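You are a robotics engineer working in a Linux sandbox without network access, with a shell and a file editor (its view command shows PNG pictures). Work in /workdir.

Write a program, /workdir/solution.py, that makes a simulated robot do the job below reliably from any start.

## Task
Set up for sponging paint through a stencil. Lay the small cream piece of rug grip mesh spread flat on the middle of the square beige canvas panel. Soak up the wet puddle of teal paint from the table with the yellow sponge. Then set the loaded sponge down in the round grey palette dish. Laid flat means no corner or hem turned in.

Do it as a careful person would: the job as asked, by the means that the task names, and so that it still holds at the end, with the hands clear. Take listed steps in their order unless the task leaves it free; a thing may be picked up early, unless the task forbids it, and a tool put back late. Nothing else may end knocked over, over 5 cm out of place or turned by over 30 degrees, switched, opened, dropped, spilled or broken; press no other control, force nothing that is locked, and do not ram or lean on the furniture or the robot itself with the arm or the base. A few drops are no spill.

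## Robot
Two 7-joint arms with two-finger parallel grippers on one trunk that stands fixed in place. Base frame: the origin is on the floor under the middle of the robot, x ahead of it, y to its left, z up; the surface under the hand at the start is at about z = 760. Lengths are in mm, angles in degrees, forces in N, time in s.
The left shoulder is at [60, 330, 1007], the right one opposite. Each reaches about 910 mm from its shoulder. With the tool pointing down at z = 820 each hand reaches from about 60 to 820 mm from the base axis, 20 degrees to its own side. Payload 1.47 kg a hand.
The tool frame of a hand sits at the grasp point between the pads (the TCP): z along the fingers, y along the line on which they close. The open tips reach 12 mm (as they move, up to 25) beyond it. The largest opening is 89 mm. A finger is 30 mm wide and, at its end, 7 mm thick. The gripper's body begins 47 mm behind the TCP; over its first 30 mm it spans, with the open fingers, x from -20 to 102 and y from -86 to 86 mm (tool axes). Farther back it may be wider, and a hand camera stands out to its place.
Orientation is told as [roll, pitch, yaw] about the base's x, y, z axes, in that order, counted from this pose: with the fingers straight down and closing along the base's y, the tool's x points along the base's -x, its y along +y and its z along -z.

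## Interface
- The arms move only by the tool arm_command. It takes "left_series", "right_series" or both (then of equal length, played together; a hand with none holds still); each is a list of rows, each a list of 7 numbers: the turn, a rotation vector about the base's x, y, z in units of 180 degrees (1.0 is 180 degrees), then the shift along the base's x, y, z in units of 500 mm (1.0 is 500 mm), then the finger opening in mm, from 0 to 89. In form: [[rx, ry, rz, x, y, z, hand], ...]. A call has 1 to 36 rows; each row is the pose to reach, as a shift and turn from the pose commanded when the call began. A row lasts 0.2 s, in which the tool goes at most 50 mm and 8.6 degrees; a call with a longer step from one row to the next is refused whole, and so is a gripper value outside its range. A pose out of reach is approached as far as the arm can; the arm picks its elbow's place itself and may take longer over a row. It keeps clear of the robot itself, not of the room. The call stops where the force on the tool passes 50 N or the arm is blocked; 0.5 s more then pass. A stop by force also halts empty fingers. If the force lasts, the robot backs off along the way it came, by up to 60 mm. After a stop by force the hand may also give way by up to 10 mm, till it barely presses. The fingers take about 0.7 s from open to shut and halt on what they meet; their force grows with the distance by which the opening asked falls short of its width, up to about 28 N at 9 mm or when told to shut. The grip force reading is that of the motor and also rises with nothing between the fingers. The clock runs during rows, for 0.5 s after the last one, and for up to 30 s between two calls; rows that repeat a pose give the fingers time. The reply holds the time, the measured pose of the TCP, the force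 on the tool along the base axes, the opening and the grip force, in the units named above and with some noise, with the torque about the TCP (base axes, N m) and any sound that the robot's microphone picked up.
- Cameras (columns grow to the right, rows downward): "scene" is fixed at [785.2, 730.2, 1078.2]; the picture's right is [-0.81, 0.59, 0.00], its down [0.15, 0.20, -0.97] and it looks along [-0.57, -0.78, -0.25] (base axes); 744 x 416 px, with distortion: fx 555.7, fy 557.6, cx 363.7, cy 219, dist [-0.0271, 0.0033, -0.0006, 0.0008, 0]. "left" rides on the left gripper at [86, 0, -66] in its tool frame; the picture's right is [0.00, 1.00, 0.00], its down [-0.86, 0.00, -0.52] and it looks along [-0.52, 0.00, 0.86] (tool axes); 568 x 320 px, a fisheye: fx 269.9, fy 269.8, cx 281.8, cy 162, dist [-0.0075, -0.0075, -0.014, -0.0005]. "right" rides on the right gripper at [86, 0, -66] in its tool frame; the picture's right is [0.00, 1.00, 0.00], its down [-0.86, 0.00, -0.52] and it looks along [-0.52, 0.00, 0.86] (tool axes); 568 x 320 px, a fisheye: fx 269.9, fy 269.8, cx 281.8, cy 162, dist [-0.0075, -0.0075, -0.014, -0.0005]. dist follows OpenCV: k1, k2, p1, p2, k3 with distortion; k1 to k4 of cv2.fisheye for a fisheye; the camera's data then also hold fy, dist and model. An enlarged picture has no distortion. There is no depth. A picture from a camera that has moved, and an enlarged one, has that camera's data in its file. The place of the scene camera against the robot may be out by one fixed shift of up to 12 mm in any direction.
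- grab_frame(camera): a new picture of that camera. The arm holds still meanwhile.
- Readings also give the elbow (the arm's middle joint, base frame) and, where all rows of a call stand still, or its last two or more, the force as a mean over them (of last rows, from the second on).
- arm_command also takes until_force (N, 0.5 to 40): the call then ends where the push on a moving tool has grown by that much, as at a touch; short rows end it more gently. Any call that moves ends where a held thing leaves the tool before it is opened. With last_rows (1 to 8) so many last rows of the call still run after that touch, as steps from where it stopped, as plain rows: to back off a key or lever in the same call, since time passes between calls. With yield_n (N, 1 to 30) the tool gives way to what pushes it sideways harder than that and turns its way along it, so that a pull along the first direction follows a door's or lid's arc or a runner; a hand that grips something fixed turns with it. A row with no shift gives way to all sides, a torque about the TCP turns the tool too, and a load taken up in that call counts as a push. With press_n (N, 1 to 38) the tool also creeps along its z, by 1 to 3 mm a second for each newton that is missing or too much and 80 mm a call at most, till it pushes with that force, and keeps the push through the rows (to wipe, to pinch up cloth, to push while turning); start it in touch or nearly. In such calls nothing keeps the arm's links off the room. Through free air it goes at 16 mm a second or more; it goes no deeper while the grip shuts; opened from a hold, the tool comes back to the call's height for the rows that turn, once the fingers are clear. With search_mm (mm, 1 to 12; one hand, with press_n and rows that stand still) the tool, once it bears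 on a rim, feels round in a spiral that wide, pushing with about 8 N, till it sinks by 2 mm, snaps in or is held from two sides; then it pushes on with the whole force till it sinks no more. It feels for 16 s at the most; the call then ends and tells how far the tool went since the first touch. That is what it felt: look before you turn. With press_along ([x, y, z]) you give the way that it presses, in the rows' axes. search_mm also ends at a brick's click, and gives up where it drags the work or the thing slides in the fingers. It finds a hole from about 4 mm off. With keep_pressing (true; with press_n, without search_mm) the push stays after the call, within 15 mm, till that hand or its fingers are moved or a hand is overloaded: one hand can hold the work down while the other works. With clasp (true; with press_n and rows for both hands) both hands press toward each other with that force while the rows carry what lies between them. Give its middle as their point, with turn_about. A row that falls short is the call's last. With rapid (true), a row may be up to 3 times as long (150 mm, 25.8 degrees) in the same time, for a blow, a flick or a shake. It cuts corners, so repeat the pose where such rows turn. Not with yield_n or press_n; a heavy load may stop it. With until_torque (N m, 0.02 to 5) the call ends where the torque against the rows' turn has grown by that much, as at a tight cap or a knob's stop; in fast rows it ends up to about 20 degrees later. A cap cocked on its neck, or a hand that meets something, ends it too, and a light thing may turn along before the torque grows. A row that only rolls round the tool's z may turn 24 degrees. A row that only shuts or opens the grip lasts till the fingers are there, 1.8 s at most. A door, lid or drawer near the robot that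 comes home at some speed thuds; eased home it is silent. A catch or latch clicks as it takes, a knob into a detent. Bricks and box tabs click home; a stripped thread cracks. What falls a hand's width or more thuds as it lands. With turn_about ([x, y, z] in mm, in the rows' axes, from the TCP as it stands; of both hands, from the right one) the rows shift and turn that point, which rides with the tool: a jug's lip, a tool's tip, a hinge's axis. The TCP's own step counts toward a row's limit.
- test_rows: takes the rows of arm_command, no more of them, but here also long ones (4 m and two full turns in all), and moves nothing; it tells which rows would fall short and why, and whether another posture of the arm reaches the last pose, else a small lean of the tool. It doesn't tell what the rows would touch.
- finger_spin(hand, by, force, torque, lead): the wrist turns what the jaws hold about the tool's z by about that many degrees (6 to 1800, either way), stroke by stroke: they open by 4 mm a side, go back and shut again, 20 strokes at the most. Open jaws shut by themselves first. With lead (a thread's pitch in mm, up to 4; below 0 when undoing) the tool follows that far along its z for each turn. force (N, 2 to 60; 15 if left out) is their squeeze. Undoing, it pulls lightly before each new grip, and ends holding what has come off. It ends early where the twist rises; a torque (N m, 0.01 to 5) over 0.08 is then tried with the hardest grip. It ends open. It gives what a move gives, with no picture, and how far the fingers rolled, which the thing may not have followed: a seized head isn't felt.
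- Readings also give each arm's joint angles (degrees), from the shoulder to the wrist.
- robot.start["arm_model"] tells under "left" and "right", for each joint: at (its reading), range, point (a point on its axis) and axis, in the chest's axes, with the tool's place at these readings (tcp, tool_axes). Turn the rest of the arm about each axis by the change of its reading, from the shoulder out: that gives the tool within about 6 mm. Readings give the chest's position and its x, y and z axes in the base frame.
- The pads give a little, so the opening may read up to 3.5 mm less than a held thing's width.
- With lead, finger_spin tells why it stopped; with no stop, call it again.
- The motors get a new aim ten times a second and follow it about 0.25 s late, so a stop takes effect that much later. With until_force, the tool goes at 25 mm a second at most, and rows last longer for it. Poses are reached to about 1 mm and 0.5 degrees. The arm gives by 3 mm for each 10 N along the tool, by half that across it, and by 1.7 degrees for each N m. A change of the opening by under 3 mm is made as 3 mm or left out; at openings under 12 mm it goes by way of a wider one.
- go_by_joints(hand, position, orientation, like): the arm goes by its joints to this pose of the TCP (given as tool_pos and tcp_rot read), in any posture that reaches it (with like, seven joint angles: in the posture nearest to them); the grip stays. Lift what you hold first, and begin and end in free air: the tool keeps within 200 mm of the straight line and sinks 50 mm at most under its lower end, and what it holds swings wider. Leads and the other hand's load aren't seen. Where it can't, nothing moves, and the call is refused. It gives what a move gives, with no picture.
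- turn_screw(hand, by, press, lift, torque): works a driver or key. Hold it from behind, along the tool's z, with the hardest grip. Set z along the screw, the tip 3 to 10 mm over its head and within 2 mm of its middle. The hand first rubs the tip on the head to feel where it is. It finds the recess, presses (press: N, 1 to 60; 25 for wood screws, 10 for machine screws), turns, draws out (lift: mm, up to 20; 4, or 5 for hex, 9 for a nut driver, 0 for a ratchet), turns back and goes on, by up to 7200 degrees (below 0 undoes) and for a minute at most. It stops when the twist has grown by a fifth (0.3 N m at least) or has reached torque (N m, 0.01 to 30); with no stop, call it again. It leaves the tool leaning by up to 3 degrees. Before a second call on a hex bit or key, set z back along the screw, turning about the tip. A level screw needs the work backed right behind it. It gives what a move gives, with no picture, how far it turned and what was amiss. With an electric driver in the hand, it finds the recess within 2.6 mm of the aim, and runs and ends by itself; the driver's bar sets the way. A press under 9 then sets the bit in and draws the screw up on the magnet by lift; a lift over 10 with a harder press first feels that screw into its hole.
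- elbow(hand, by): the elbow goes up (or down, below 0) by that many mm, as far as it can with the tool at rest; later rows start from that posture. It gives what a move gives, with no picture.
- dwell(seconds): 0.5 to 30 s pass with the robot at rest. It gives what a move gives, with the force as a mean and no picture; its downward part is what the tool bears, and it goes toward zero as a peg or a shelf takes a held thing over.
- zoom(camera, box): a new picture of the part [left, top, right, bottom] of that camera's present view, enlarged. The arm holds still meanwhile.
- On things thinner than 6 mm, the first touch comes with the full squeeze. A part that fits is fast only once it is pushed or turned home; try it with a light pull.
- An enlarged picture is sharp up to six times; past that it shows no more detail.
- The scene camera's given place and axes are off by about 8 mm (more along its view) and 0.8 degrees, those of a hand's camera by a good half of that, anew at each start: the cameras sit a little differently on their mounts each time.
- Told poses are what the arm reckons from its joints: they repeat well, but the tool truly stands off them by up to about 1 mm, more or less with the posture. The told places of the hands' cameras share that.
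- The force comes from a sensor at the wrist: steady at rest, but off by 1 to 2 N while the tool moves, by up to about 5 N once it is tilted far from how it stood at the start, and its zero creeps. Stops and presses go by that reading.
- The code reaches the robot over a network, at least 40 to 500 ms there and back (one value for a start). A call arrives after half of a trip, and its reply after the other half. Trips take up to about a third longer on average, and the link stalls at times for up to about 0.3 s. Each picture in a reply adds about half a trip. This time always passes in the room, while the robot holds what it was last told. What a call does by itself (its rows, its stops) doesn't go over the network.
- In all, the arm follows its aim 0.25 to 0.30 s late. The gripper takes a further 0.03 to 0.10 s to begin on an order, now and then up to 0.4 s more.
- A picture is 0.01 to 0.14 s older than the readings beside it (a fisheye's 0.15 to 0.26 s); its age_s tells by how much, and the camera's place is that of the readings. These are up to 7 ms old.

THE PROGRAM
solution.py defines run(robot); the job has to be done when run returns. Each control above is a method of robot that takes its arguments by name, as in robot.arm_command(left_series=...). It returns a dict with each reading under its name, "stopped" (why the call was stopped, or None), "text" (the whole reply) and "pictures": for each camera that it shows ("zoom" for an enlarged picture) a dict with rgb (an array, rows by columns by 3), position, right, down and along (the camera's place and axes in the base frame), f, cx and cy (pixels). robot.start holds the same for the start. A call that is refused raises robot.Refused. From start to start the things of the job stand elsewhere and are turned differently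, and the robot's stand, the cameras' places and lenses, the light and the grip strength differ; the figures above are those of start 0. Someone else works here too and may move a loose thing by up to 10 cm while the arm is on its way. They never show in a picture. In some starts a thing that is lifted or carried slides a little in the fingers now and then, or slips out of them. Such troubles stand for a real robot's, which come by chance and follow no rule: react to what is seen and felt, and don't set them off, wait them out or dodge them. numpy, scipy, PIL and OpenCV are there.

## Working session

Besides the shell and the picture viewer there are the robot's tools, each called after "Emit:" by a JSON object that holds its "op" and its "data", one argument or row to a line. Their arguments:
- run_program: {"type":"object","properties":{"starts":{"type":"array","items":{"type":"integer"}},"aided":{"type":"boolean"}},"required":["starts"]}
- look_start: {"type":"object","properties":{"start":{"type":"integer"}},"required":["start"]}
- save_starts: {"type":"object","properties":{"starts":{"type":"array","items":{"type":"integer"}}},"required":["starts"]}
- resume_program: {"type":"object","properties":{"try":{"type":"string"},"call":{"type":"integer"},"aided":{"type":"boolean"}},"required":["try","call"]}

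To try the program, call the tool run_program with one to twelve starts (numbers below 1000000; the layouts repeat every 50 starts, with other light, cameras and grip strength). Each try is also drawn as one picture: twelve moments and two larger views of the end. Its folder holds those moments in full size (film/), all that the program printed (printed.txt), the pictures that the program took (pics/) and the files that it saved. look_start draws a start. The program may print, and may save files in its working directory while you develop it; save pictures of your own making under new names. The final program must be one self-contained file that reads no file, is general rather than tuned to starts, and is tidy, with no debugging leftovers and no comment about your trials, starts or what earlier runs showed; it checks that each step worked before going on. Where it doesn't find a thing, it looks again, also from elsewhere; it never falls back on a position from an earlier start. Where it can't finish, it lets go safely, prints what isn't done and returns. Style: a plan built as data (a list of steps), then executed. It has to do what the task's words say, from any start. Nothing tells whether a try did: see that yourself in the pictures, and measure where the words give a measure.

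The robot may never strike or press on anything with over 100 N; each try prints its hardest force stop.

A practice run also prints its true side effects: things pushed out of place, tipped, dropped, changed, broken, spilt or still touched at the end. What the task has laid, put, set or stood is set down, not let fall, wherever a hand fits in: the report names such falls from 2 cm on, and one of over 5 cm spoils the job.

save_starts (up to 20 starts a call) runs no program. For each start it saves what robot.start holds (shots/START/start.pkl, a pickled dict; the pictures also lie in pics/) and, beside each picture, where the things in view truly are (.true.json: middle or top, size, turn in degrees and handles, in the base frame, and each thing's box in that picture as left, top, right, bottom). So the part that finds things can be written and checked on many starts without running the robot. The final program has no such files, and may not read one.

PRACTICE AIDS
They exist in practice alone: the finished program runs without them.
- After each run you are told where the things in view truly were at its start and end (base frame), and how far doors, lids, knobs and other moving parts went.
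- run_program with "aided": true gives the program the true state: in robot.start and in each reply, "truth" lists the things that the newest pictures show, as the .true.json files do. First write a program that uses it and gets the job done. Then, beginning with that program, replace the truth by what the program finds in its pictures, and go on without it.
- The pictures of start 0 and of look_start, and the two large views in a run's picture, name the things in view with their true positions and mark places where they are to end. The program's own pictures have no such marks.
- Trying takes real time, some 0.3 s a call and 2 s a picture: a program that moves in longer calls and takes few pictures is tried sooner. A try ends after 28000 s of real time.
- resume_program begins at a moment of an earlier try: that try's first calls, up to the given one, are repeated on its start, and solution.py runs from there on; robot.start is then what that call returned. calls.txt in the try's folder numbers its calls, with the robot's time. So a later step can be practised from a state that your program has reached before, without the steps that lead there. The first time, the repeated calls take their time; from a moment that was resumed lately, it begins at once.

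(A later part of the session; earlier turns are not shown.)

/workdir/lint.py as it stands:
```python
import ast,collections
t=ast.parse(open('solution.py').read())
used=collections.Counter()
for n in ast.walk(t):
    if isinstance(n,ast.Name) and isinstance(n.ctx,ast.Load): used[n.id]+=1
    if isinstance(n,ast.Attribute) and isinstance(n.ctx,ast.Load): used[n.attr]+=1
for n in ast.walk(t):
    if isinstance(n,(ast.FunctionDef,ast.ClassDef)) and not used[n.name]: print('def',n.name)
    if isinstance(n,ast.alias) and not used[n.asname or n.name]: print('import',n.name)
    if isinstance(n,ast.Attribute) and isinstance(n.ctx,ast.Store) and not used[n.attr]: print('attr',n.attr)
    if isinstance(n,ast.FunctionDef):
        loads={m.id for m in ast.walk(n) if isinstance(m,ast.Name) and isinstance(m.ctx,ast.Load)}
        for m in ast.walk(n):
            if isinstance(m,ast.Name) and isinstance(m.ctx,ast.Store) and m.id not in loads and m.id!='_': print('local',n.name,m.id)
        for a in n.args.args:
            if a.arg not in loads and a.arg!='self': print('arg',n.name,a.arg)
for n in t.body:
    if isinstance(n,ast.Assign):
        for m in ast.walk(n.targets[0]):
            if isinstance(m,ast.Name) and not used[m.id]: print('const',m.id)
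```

Emit:
{"op": "run_program", "data": {
  "starts": [3043]
}}

```text
start 3043: the program ran to its end; ended at 204 s after 100 calls; force stops 0; side effects: none; picture: runs/035_start3043/film.png
truly, at the start (base frame, mm): rug grip mesh middle [445.0, 120.0, 761.0], its own corners [[422.0, 153.0, 761.0], [411.0, 98.0, 761.0], [472.0, 86.0, 761.0], [483.0, 141.0, 761.0]], 100% lying open; canvas face top [425.0, -360.0, 764.0], turned -90.0 degrees; sponge middle [312.0, -246.0, 774.0]; palette top [471.0, 434.0, 764.0], turned -86.0 degrees; brayer roller middle [600.0, -365.0, 775.0], turned to 0.3 degrees (shut 0.0, open 360.0); canvas panel middle [425.0, -360.0, 762.0], turned -90.0 degrees; brayer middle [595.0, -431.0, 771.0], turned 86.0 degrees; gear stamp middle [715.0, -355.0, 773.0], turned -86.0 degrees; clock stamp middle [710.0, -430.0, 773.0], turned -97.0 degrees; journal page middle [749.0, 18.0, 761.0], its own corners [[620.0, 109.0, 761.0], [631.0, -73.0, 761.0], [873.0, -63.0, 761.0], [870.0, 119.0, 761.0]], 100% lying open; craft mat middle [753.0, 10.0, 760.0], its own corners [[550.0, 262.0, 760.0], [550.0, -242.0, 760.0], [956.0, -242.0, 760.0], [956.0, 262.0, 760.0]], 100% lying open; sepia ink pad lid middle [824.0, -385.0, 776.0], turned to -0.0 degrees (shut 0.0, open 170.0); teal paint flip lid middle [872.0, -146.0, 855.0], turned to -0.0 degrees (shut 0.0, open 160.0); sepia ink pad middle [827.0, -385.0, 767.0], turned -90.0 degrees; bottle cap middle [873.0, -145.0, 846.0], turned -23.0 degrees; white paint flip lid middle [881.0, -113.0, 855.0], turned to -0.0 degrees (shut 0.0, open 160.0)
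truly, at the end (base frame, mm): rug grip mesh middle [426.0, -362.0, 765.0], its own corners [[455.0, -334.0, 765.0], [400.0, -331.0, 765.0], [397.0, -393.0, 765.0], [452.0, -396.0, 765.0]], 100% lying open; canvas face top [425.0, -360.0, 764.0], turned -90.0 degrees; sponge middle [469.0, 432.0, 778.0]; palette top [471.0, 434.0, 764.0], turned -86.0 degrees; palette middle [471.0, 434.0, 769.0], turned -86.0 degrees; canvas panel middle [425.0, -360.0, 762.0], turned -90.0 degrees; brayer middle [595.0, -431.0, 771.0], turned 86.0 degrees; brayer roller middle [600.0, -365.0, 775.0], turned to 0.3 degrees (shut 0.0, open 360.0)
truly, parts that move: brayer roller turns from 0 (shut) to 360 (open) degrees: 0.3 at the start, 0.3 to 0.3 on the way, 0.3 at the end; sepia ink pad lid turns from 0 (shut) to 170 (open) degrees: -0 at the start, -0 to -0 on the way, -0 at the end; teal paint flip lid turns from 0 (shut) to 160 (open) degrees: -0 at the start, -0 to -0 on the way, -0 at the end; white paint flip lid turns from 0 (shut) to 160 (open) degrees: -0 at the start, -0 to -0 on the way, -0 at the end
wound: [-51.6, -31.8, 43.0, 129.2, 21.8, 76.0, 161.4] [13.1, -212.8, 1276.0]
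```

```bash
cd /workdir && head -7 runs/035_start3043/calls.txt; grep -E '^ +[0-9.]+ r n|^done|^setback' runs/035_start3043/log.txt | sed -E 's/F\[[^]]*\] gap [0-9.]+ gf [0-9.-]+//' | cut -c1-170 | head -8; grep -E '^done|^setback|^not' runs/035_start3043/log.txt; sh build.sh; python3 lint.py; awk 'length>100' solution.py; cp solution.py final_candidate3.py; md5sum solution.py; cat src/b_camera.py
```

```text
1 6.8 s go_by_joints
2 10.1 s arm_command
3 11.0 s arm_command
4 17.6 s go_by_joints
5 20.7 s arm_command
6 20.9 s grab_frame
7 24.5 s arm_command
   11.0 r n1  [425.4, -321.3, 1060.2] [0.1, 0.4, 0.0]  j [-52.0, -31.1, 41.0, 122.2, 20.0, 83.2, 162.1] el [14.8, -216.2, 1278.0] 
done: give the wrists room to turn
   20.7 r n12  [374.9, -230.3, 1085.8] [-0.5, 9.2, -2.5]  j [-3.4, -21.8, 15.2, 116.7, 7.2, 93.5, -167.4] el [-0.9, -312.9, 1298.0] 
done: find the things
   34.2 r n10  [441.3, 121.0, 909.4] [0.2, 0.3, -11.1]  j [21.3, 30.4, 35.6, 91.4, -18.7, 64.2, -107.5] el [220.9, -233.9, 1237.9] 
   36.7 r n3  [444.4, 118.7, 821.6] [0.0, -0.1, -11.0]  j [22.8, 37.0, 32.3, 96.4, -23.7, 53.5, -104.8] el [244.1, -222.1, 1214.1] 
   39.0 r n3  [445.1, 120.0, 797.5] [0.0, 0.0, -11.8]  j [23.7, 39.5, 31.1, 96.4, -25.0, 51.2, -103.3] el [251.1, -215.9, 1204.9] 
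   41.1 r n10 {'until_force': 2.0} [445.6, 120.9, 787.5] [0.0, -0.1, -11.8]  j [24.1, 40.7, 30.6, 96.3, -25.6, 50.2, -102.9] el [254.9, -213.8, 1199.9] stopped in row 7 (
done: give the wrists room to turn
done: find the things
done: pick up the mesh
done: lay the mesh flat on the middle of the canvas
done: pick up the sponge
done: soak up the puddle
done: set the sponge down in the dish
done: see that the mesh has stayed in place
done: clear the hands
def __init__
def __init__
def __init__
6a1154e8844ad5184832e513c482e940  solution.py
# ---------------------------------------------------------------- cameras

def project(camera, points):
    """The pixels at which a hand's fisheye camera shows these points."""
    offset = np.asarray(points, float) - camera["position"]
    x, y, z = (offset @ camera[axis] for axis in ("right", "down", "along"))
    radius = np.hypot(x, y) + 1e-9
    angle = np.minimum(np.arctan2(radius, z), 1.3)
    scale = angle * np.polyval([*camera["dist"][::-1], 1.0], angle ** 2) / radius
    return np.stack([camera["cx"] + camera["f"] * x * scale,
                     camera["cy"] + camera["fy"] * y * scale], -1)


def carried(camera, turn, shift):
    """The same camera, turned about the origin and then shifted."""
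    moved = dict(camera, position=turn @ camera["position"] + shift)
    moved.update({axis: turn @ camera[axis] for axis in ("right", "down", "along")})
    return moved


def remounted(camera, error):
    """A camera in the tool frame with its mounting error (shift, turn) put right."""
    turn = Rotation.from_rotvec(error[3:], degrees=True).as_matrix()
    return carried(camera, turn, camera["position"] + error[:3] - turn @ camera["position"])


def mounting_error(camera):
    """Fits the camera's mounting to the outline of the wide open fingers in its picture."""
    outline = []
    for side in (-1, 1):
        inner, outer = side * 45.1, side * 52.1
        outline += list(np.linspace([-10, inner, 11.4], [10, inner, 11.4], 6))
        outline += list(np.linspace([-15.4, inner, -10.6], [-15.4, inner, 5.4], 6))
        outline += list(np.linspace([15.4, outer, -0.6], [15.4, outer, 6.4], 4))
        outline += list(np.linspace([15.4, side * 47.1, 10.5], [15.4, side * 50.1, 10.5], 4))
    outline = np.array(outline)
    value = cv2.GaussianBlur(camera["rgb"].max(2).astype(np.float32), (0, 0), 0.6)
    dark = cv2.resize(value, None, fx=3, fy=3) < 0.55 * camera["table"].max()
    field = (ndimage.distance_transform_edt(~dark) - ndimage.distance_transform_edt(dark)) / 3

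    def misses(pixels):
        return ndimage.map_coordinates(field, [pixels[..., 1] * 3 + 1, pixels[..., 0] * 3 + 1],
                                       order=1, mode="nearest")

    def residuals(error):
        return np.r_[misses(project(remounted(camera, error), outline)) / 0.7,
                     error[:3] / 3.0, error[3:] / 0.3]

    shifts = np.array(list(product(np.arange(-12.0, 13.0, 2.0), repeat=3)))
    costs = np.minimum(abs(misses(project(camera, outline - shifts[:, None]))), 5).sum(1)
    first = np.r_[shifts[costs.argmin()], 0, 0, 0]
    fit = optimize.least_squares(residuals, first, loss="soft_l1", jac="3-point")
    return fit.x if np.median(abs(fit.fun[:len(outline)])) < 1.5 else None


def box_pixels(camera, low, high):
    """Which pixels a box with these corners covers."""
    points = np.array(list(product(*np.linspace(low, high, 4).T)))
    covered = np.zeros(camera["rgb"].shape[:2], np.uint8)
    cv2.fillConvexPoly(covered, cv2.convexHull(np.int32(project(camera, points).round())), 1)
    return covered > 0


def clear_pixels(camera, gap, load):
    """Where a camera in the tool frame sees the room, not its lens rim, fingers or load."""
    rows, columns = np.indices(camera["rgb"].shape[:2])
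    clear = np.hypot(columns - camera["cx"], rows - camera["cy"]) < 1.02 * camera["f"]
    tip = 2.0 + np.interp(gap, [20, 45, 70, OPEN], [TIP, 23.5, 19.0, 12.0])
    boxes = [load] if load else []
    for side in (-1, 1):
        boxes.append(([-18, side * (gap / 2 - 2), -30], [18, side * (gap / 2 + 12), tip]))
        boxes.append(([-20, side * (gap / 2 - 4), -60], [20, side * (gap / 2 + 36), tip - 30]))
    for low, high in boxes:
        clear &= ~box_pixels(camera, low, high)
    return clear


def table_colour(rgb):
    """The colour of the bare table, which fills most of the middle of an overview.

    If its red is overexposed, that is reckoned from the table's darker parts.
    """
    rows, columns = rgb.shape[:2]
    middle = rgb[int(0.3 * rows):int(0.62 * rows), int(0.18 * columns):int(0.82 * columns)]
    colour = np.median(middle.reshape(-1, 3), 0).astype(np.float32)
    red, green, blue = np.moveaxis(rgb + 1.0, -1, 0)
    darker = (red > 200) & (red < CLIPPED) & (abs(blue / green * colour[1] / colour[2] - 1) < 0.04)
    if colour[0] > CLIPPED and darker.any():
        colour[0] = max(colour[0], 0.97 * colour[1] * np.median((red / green)[darker]))
    return colour


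def tints(rgb, table):
    """Log ratios against the bare table: of brightness, of green to red and of blue to green.

    An overexposed red is guessed from the other channels, up to what is usual for their hue.
    """
    red, light, blue = np.moveaxis(np.log((rgb + 4.0) / (table + 4)), -1, 0)
    blue = blue - light
    guess = np.minimum(light - 0.8 * blue, np.interp(blue, [-0.4, 0, 0.05], [-0.16, 0.04, 0.15]))
    red = np.where(rgb[..., 0] > CLIPPED, np.maximum(red, guess), red)
    return light, light - red, blue


class TopView:
    """A picture redrawn as a map of a level plane; rows run along x and columns along y."""

    def __init__(self, camera, z, centre, half, step=1.0):
        self.z, self.step = z, step
        self.eye = camera["position"]
        self.origin = np.asarray(centre, float) - half
        cells = np.indices(np.int32(2 * np.ones(2) * half / step) + 1)
        self.xy = self.origin + np.moveaxis(cells, 0, -1) * step
        points = np.dstack([self.xy, np.full(cells.shape[1:], z)])
        pixels = project(camera, points).astype(np.float32)
        rgb = cv2.remap(camera["rgb"].astype(np.float32), pixels, None, cv2.INTER_LINEAR,
                        borderMode=cv2.BORDER_REPLICATE)
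        self.seen = cv2.remap(np.uint8(camera["clear"]), pixels, None, cv2.INTER_NEAREST) > 0
        self.light, self.green, self.blue = tints(rgb, camera["table"])
        self.pink = np.log(rgb + 4) @ np.float32([1, -2, 1])
        self.washed_out = (rgb.min(-1) > CLIPPED - 10) & (camera["table"][2] > CLIPPED / 2)

    def disc(self, width):
        cells = int(width / self.step) // 2 * 2 + 1
        return cv2.getStructuringElement(cv2.MORPH_ELLIPSE, (cells, cells))

    def smooth(self, image, sigma):
        return cv2.GaussianBlur(np.float32(image), (0, 0), sigma / self.step)

    def opened(self, image, width):
        return cv2.morphologyEx(np.float32(image), cv2.MORPH_OPEN, self.disc(width))

    def closed(self, image, width):
        return cv2.morphologyEx(np.float32(image), cv2.MORPH_CLOSE, self.disc(width))

    def grown(self, mask, by):
        return cv2.dilate(np.uint8(mask), self.disc(2 * by)) > 0

    def blobs(self, mask, least_area):
        labels, count = ndimage.label(mask)
        areas = np.bincount(labels.ravel(), minlength=count + 1) * self.step ** 2
        return [labels == k for k in range(1, count + 1) if areas[k] >= least_area]

    def sees_all_of(self, blob):
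        around = self.grown(blob, 4)
        inside = not (around[[0, -1]].any() or around[:, [0, -1]].any())
        return inside and bool(self.seen[around].all())
```

```bash
cd /workdir && cat src/c_find.py
```

```text
# ---------------------------------------------------------------- finding things

def rectangle(length, width, yaw):
    corners = np.array([[1, 1], [-1, 1], [-1, -1], [1, -1]]) * [length / 2, width / 2]
    return corners @ frame(yaw)


def best_fit(view, evidence, outline, yaws, band=10.0):
    """Lays a convex outline(yaw) where it has evidence inside and none around it.

    Gives the spot, and how well the visible parts agree with it (1 at best).
    """
    votes = (np.clip(evidence, 0, 1) - 0.5) * view.seen
    best = None
    for yaw in yaws:
        corners = outline(yaw)
        radius = int((abs(corners).max() + band) / view.step) + 2
        inside = np.zeros((2 * radius + 1,) * 2, np.uint8)
        hull = cv2.convexHull(np.int32((corners[:, ::-1] / view.step + radius) * 16))
        cv2.fillConvexPoly(inside, hull, 1, shift=4)
        ring = view.grown(inside, band) & (inside == 0)
        weights = inside / inside.sum() - ring / ring.sum()
        scores = signal.fftconvolve(votes, weights[::-1, ::-1], mode="same")
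        cell = np.unravel_index(scores.argmax(), scores.shape)
        if best is None or scores[cell] > best[0]:
            best = scores[cell], cell, yaw, inside > 0, ring
    _, (row, column), yaw, inside, ring = best
    window = np.s_[row:row + len(ring), column:column + len(ring)]
    seen, votes = (np.pad(image, len(ring) // 2)[window] for image in (view.seen, votes))
    agreement = 0.0
    if min(seen[inside].mean(), seen[ring].mean()) > 0.3:
        agreement = votes[inside & seen].mean() - votes[ring & seen].mean()
    return Spot(view.xy[row, column], float(yaw)), agreement


def ramp(value, middle, width):
    return np.clip(0.5 + (value - middle) / width, 0, 1)


def find_canvas(camera, centre, half):
    def fit(centre, half, step, yaws):
        view = TopView(camera, TABLE_Z + CANVAS_HEIGHT, centre, half, step)
        green, blue = view.smooth(view.green, 1.0), view.smooth(view.blue, 1.0)
        cream = np.minimum.reduce([ramp(green + blue, 0.19, 0.1), ramp(green, 0.075, 0.05),
                                   ramp(blue, 0.04, 0.06), ramp(view.light, -0.3, 0.2),
                                   ramp(-green, -0.38, 0.06), ramp(green - blue, -0.11, 0.04)])
        cream = np.maximum(cream, view.washed_out)
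        return best_fit(view, cream, lambda yaw: rectangle(CANVAS_SIDE, CANVAS_SIDE, yaw), yaws)

    spot, _ = fit(centre, half, 3.0, range(-45, 45, 6))
    spot, agreement = fit(spot.xy, 125, 1.0, spot.yaw + np.arange(-4, 5, 2))
    return spot if agreement > 0.78 else None


def find_dish(camera, centre, half):
    rim = np.array([unit(angle) for angle in range(0, 360, 6)]) * DISH_WIDTH / 2

    def fit(centre, half, step):
        view = TopView(camera, TABLE_Z + DISH_HEIGHT, centre, half, step)
        green, blue = view.smooth(view.green, 1.0), view.smooth(view.blue, 1.0)
        grey = np.minimum.reduce([ramp(blue, 0.2, 0.08), ramp(green, 0.11, 0.06),
                                  ramp(view.light, -0.6, 0.2), ramp(blue - green, -0.02, 0.06)])
        view.seen &= ~view.grown(view.opened(yellowness(view) > 0.5, 10), 3)
        return best_fit(view, grey, lambda yaw: rim, [0])

    spot, _ = fit(centre, half, 3.0)
    spot, agreement = fit(spot.xy, 100, 1.0)
    return spot if agreement > 0.75 else None


def yellowness(view, least=0.16):
    green, blue = view.smooth(view.green, 1.2), view.smooth(view.blue, 1.2)
    return np.minimum.reduce([ramp(1.7 * green - blue, least, 0.08), ramp(-blue, -0.03, 0.06),
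                              ramp(view.light, -0.9, 0.2)])


def find_sponge(camera, centre, half, floor=TABLE_Z):
    """Fits the outline of the sponge's top together with the sides that face the camera."""
    top = floor + SPONGE_HEIGHT
    shrink = (camera["position"][2] - top) / (camera["position"][2] - floor - 3)

    def fit(centre, half, step, yaws, near):
        view = TopView(camera, top, centre, half, step)

        def outline(yaw):
            face = np.vstack([rectangle(SPONGE_LENGTH, SPONGE_WIDTH - 7, yaw),
                              rectangle(SPONGE_LENGTH - 7, SPONGE_WIDTH, yaw)])
            if near is None:
                return face
            return np.vstack([face, face * shrink + (view.eye[:2] - near) * (1 - shrink)])

        fits = [best_fit(view, view.closed(yellowness(view, least), 12), outline, yaws, band=7.0)
                for least in (0.12, 0.16)]
        return max(fits, key=lambda fit: fit[1])

    spot, _ = fit(centre, half, 2.5, range(-90, 90, 15), None)
    spot, _ = fit(spot.xy, 70, 1.5, range(-90, 90, 6), spot.xy)
    spot, agreement = fit(spot.xy, 60, 0.7, spot.yaw + np.arange(-5, 6), spot.xy)
    return spot if agreement > 0.55 else None


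def ripple(view, image):
    """What is as fine as the mesh's strands in an image."""
    return view.smooth(image, 0.9) - view.smooth(image, 3.0)


def mesh_pattern(view, yaw):
    """The ripple of the flat mesh, its loose strand ends toward the yaw, and where it counts."""
    radius = int(2 * MESH_HALF.max() / view.step)
    offsets = (np.moveaxis(np.indices((2 * radius + 1,) * 2), 0, -1) - radius) * view.step
    local = offsets @ frame(yaw).T
    strands = ramp(-abs(nearest_turn(local, 0, MESH_PITCH)), -1.0, view.step)
    beyond = (abs(local) - MESH_HALF).max(-1)
    beyond_ends = (abs(local - [MESH_ENDS, 0]) - MESH_HALF).max(-1)
    grid = np.maximum(strands.max(-1) * (beyond < 1.5), strands[..., 1] * (beyond_ends < 1.5))
    window = np.float32(beyond < 9)
    return ripple(view, grid) * window, window


def match_mesh(view, yaws):
    """The best match of the flat mesh: how good it is, its place and yaw, and the ripple matched.

    The strands are lighter than the table, and pinker than both table and canvas.
    """
    best = None
    for image in (view.light, view.pink):
        shown = ripple(view, image) * ~view.grown(~view.seen, 3)
        for yaw in yaws:
            pattern, window = mesh_pattern(view, yaw)
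            energy = cv2.filter2D(shown ** 2, -1, window, borderType=cv2.BORDER_CONSTANT)
            scores = cv2.filter2D(shown, -1, pattern, borderType=cv2.BORDER_CONSTANT)
            scores /= np.sqrt(np.maximum(energy, 1e-3)) * np.linalg.norm(pattern)
            cell = np.unravel_index(scores.argmax(), scores.shape)
            if best is None or scores[cell] > best[0]:
                best = scores[cell], view.xy[cell], float(yaw), shown
    return best


def weakest_hem(view, shown, xy, yaw):
    """How plainly the mesh's edge shows where it shows least, as a share of the usual."""
    run = np.linspace(0.2, 1.0, 20)
    edges = [np.c_[np.ones(20), run], np.c_[run, np.ones(20)]]
    strengths = []
    for edge, corner in product(edges, product((-1, 1), repeat=2)):
        sizes = np.array([0.96, 0.98, 1.0, 1.02, 1.04])[:, None, None]
        points = xy + (edge * corner * MESH_HALF * sizes) @ frame(yaw)
        cells = np.moveaxis((points - view.origin) / view.step, -1, 0)
        strengths.append(ndimage.map_coordinates(shown, cells, order=1).mean(1).max())
    return min(strengths) / max(np.median(strengths), 1e-6)


def find_mesh(camera, centre, half, floor=TABLE_Z):
    """The spot's spread is near 1 if the mesh lies flat, near 0 if a corner or hem is turned in."""
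    _, xy, yaw, _ = match_mesh(TopView(camera, floor + 1.5, centre, half, 1.5), range(0, 90, 5))
    view = TopView(camera, floor + 1.5, xy, 55, 0.5)
    _, _, yaw, _ = match_mesh(view, yaw + np.arange(-3, 4))
    match, xy, yaw, shown = match_mesh(view, yaw + np.arange(0, 360, 90))
    return Spot(xy, yaw, weakest_hem(view, shown, xy, yaw)) if match > 0.42 else None


def find_puddle(camera, centre, half):
    """The broad patch of teal, lamp glare on it included."""
    view = TopView(camera, TABLE_Z, centre, half, 1.5)
    green, blue = view.smooth(view.green, 1.2), view.smooth(view.blue, 1.2)
    teal = (green > 0.36) & (blue > 0.15) & (view.light > -0.3) & view.seen
    glare = ((green > 0.15) & (blue > 0.22) & (view.light > 0.25) | view.washed_out) & view.seen
    best, most = None, 500.0
    for patch in view.blobs(view.opened(teal | glare, 20) > 0, 1500):
        area, teal_area = patch.sum() * view.step ** 2, (patch & teal).sum() * view.step ** 2
        if area < 12000 and teal_area > most and view.sees_all_of(patch):
            best, most = view.xy[patch], teal_area
    if best is None:
        return None
    return Spot(best.mean(0), 0.0, outline=cv2.convexHull(np.float32(best)))


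def teal_points(camera, centre):
    """The square millimetres of table round a place that show teal, even as a thin film."""
    view = TopView(camera, TABLE_Z, centre, 90, 1.0)
    green, blue = (view.smooth(image, 0.6) for image in (view.green, view.blue))
    green, blue = (image - np.median(image[view.seen]) for image in (green, blue))
    teal = (green - 0.7 * blue > 0.06) & (blue > 0.05) & (view.light > -0.6)
    sponge = view.grown(view.closed(view.opened(yellowness(view) > 0.5, 5), 25), 4)
    return view.xy[teal & view.seen & ~sponge]
```

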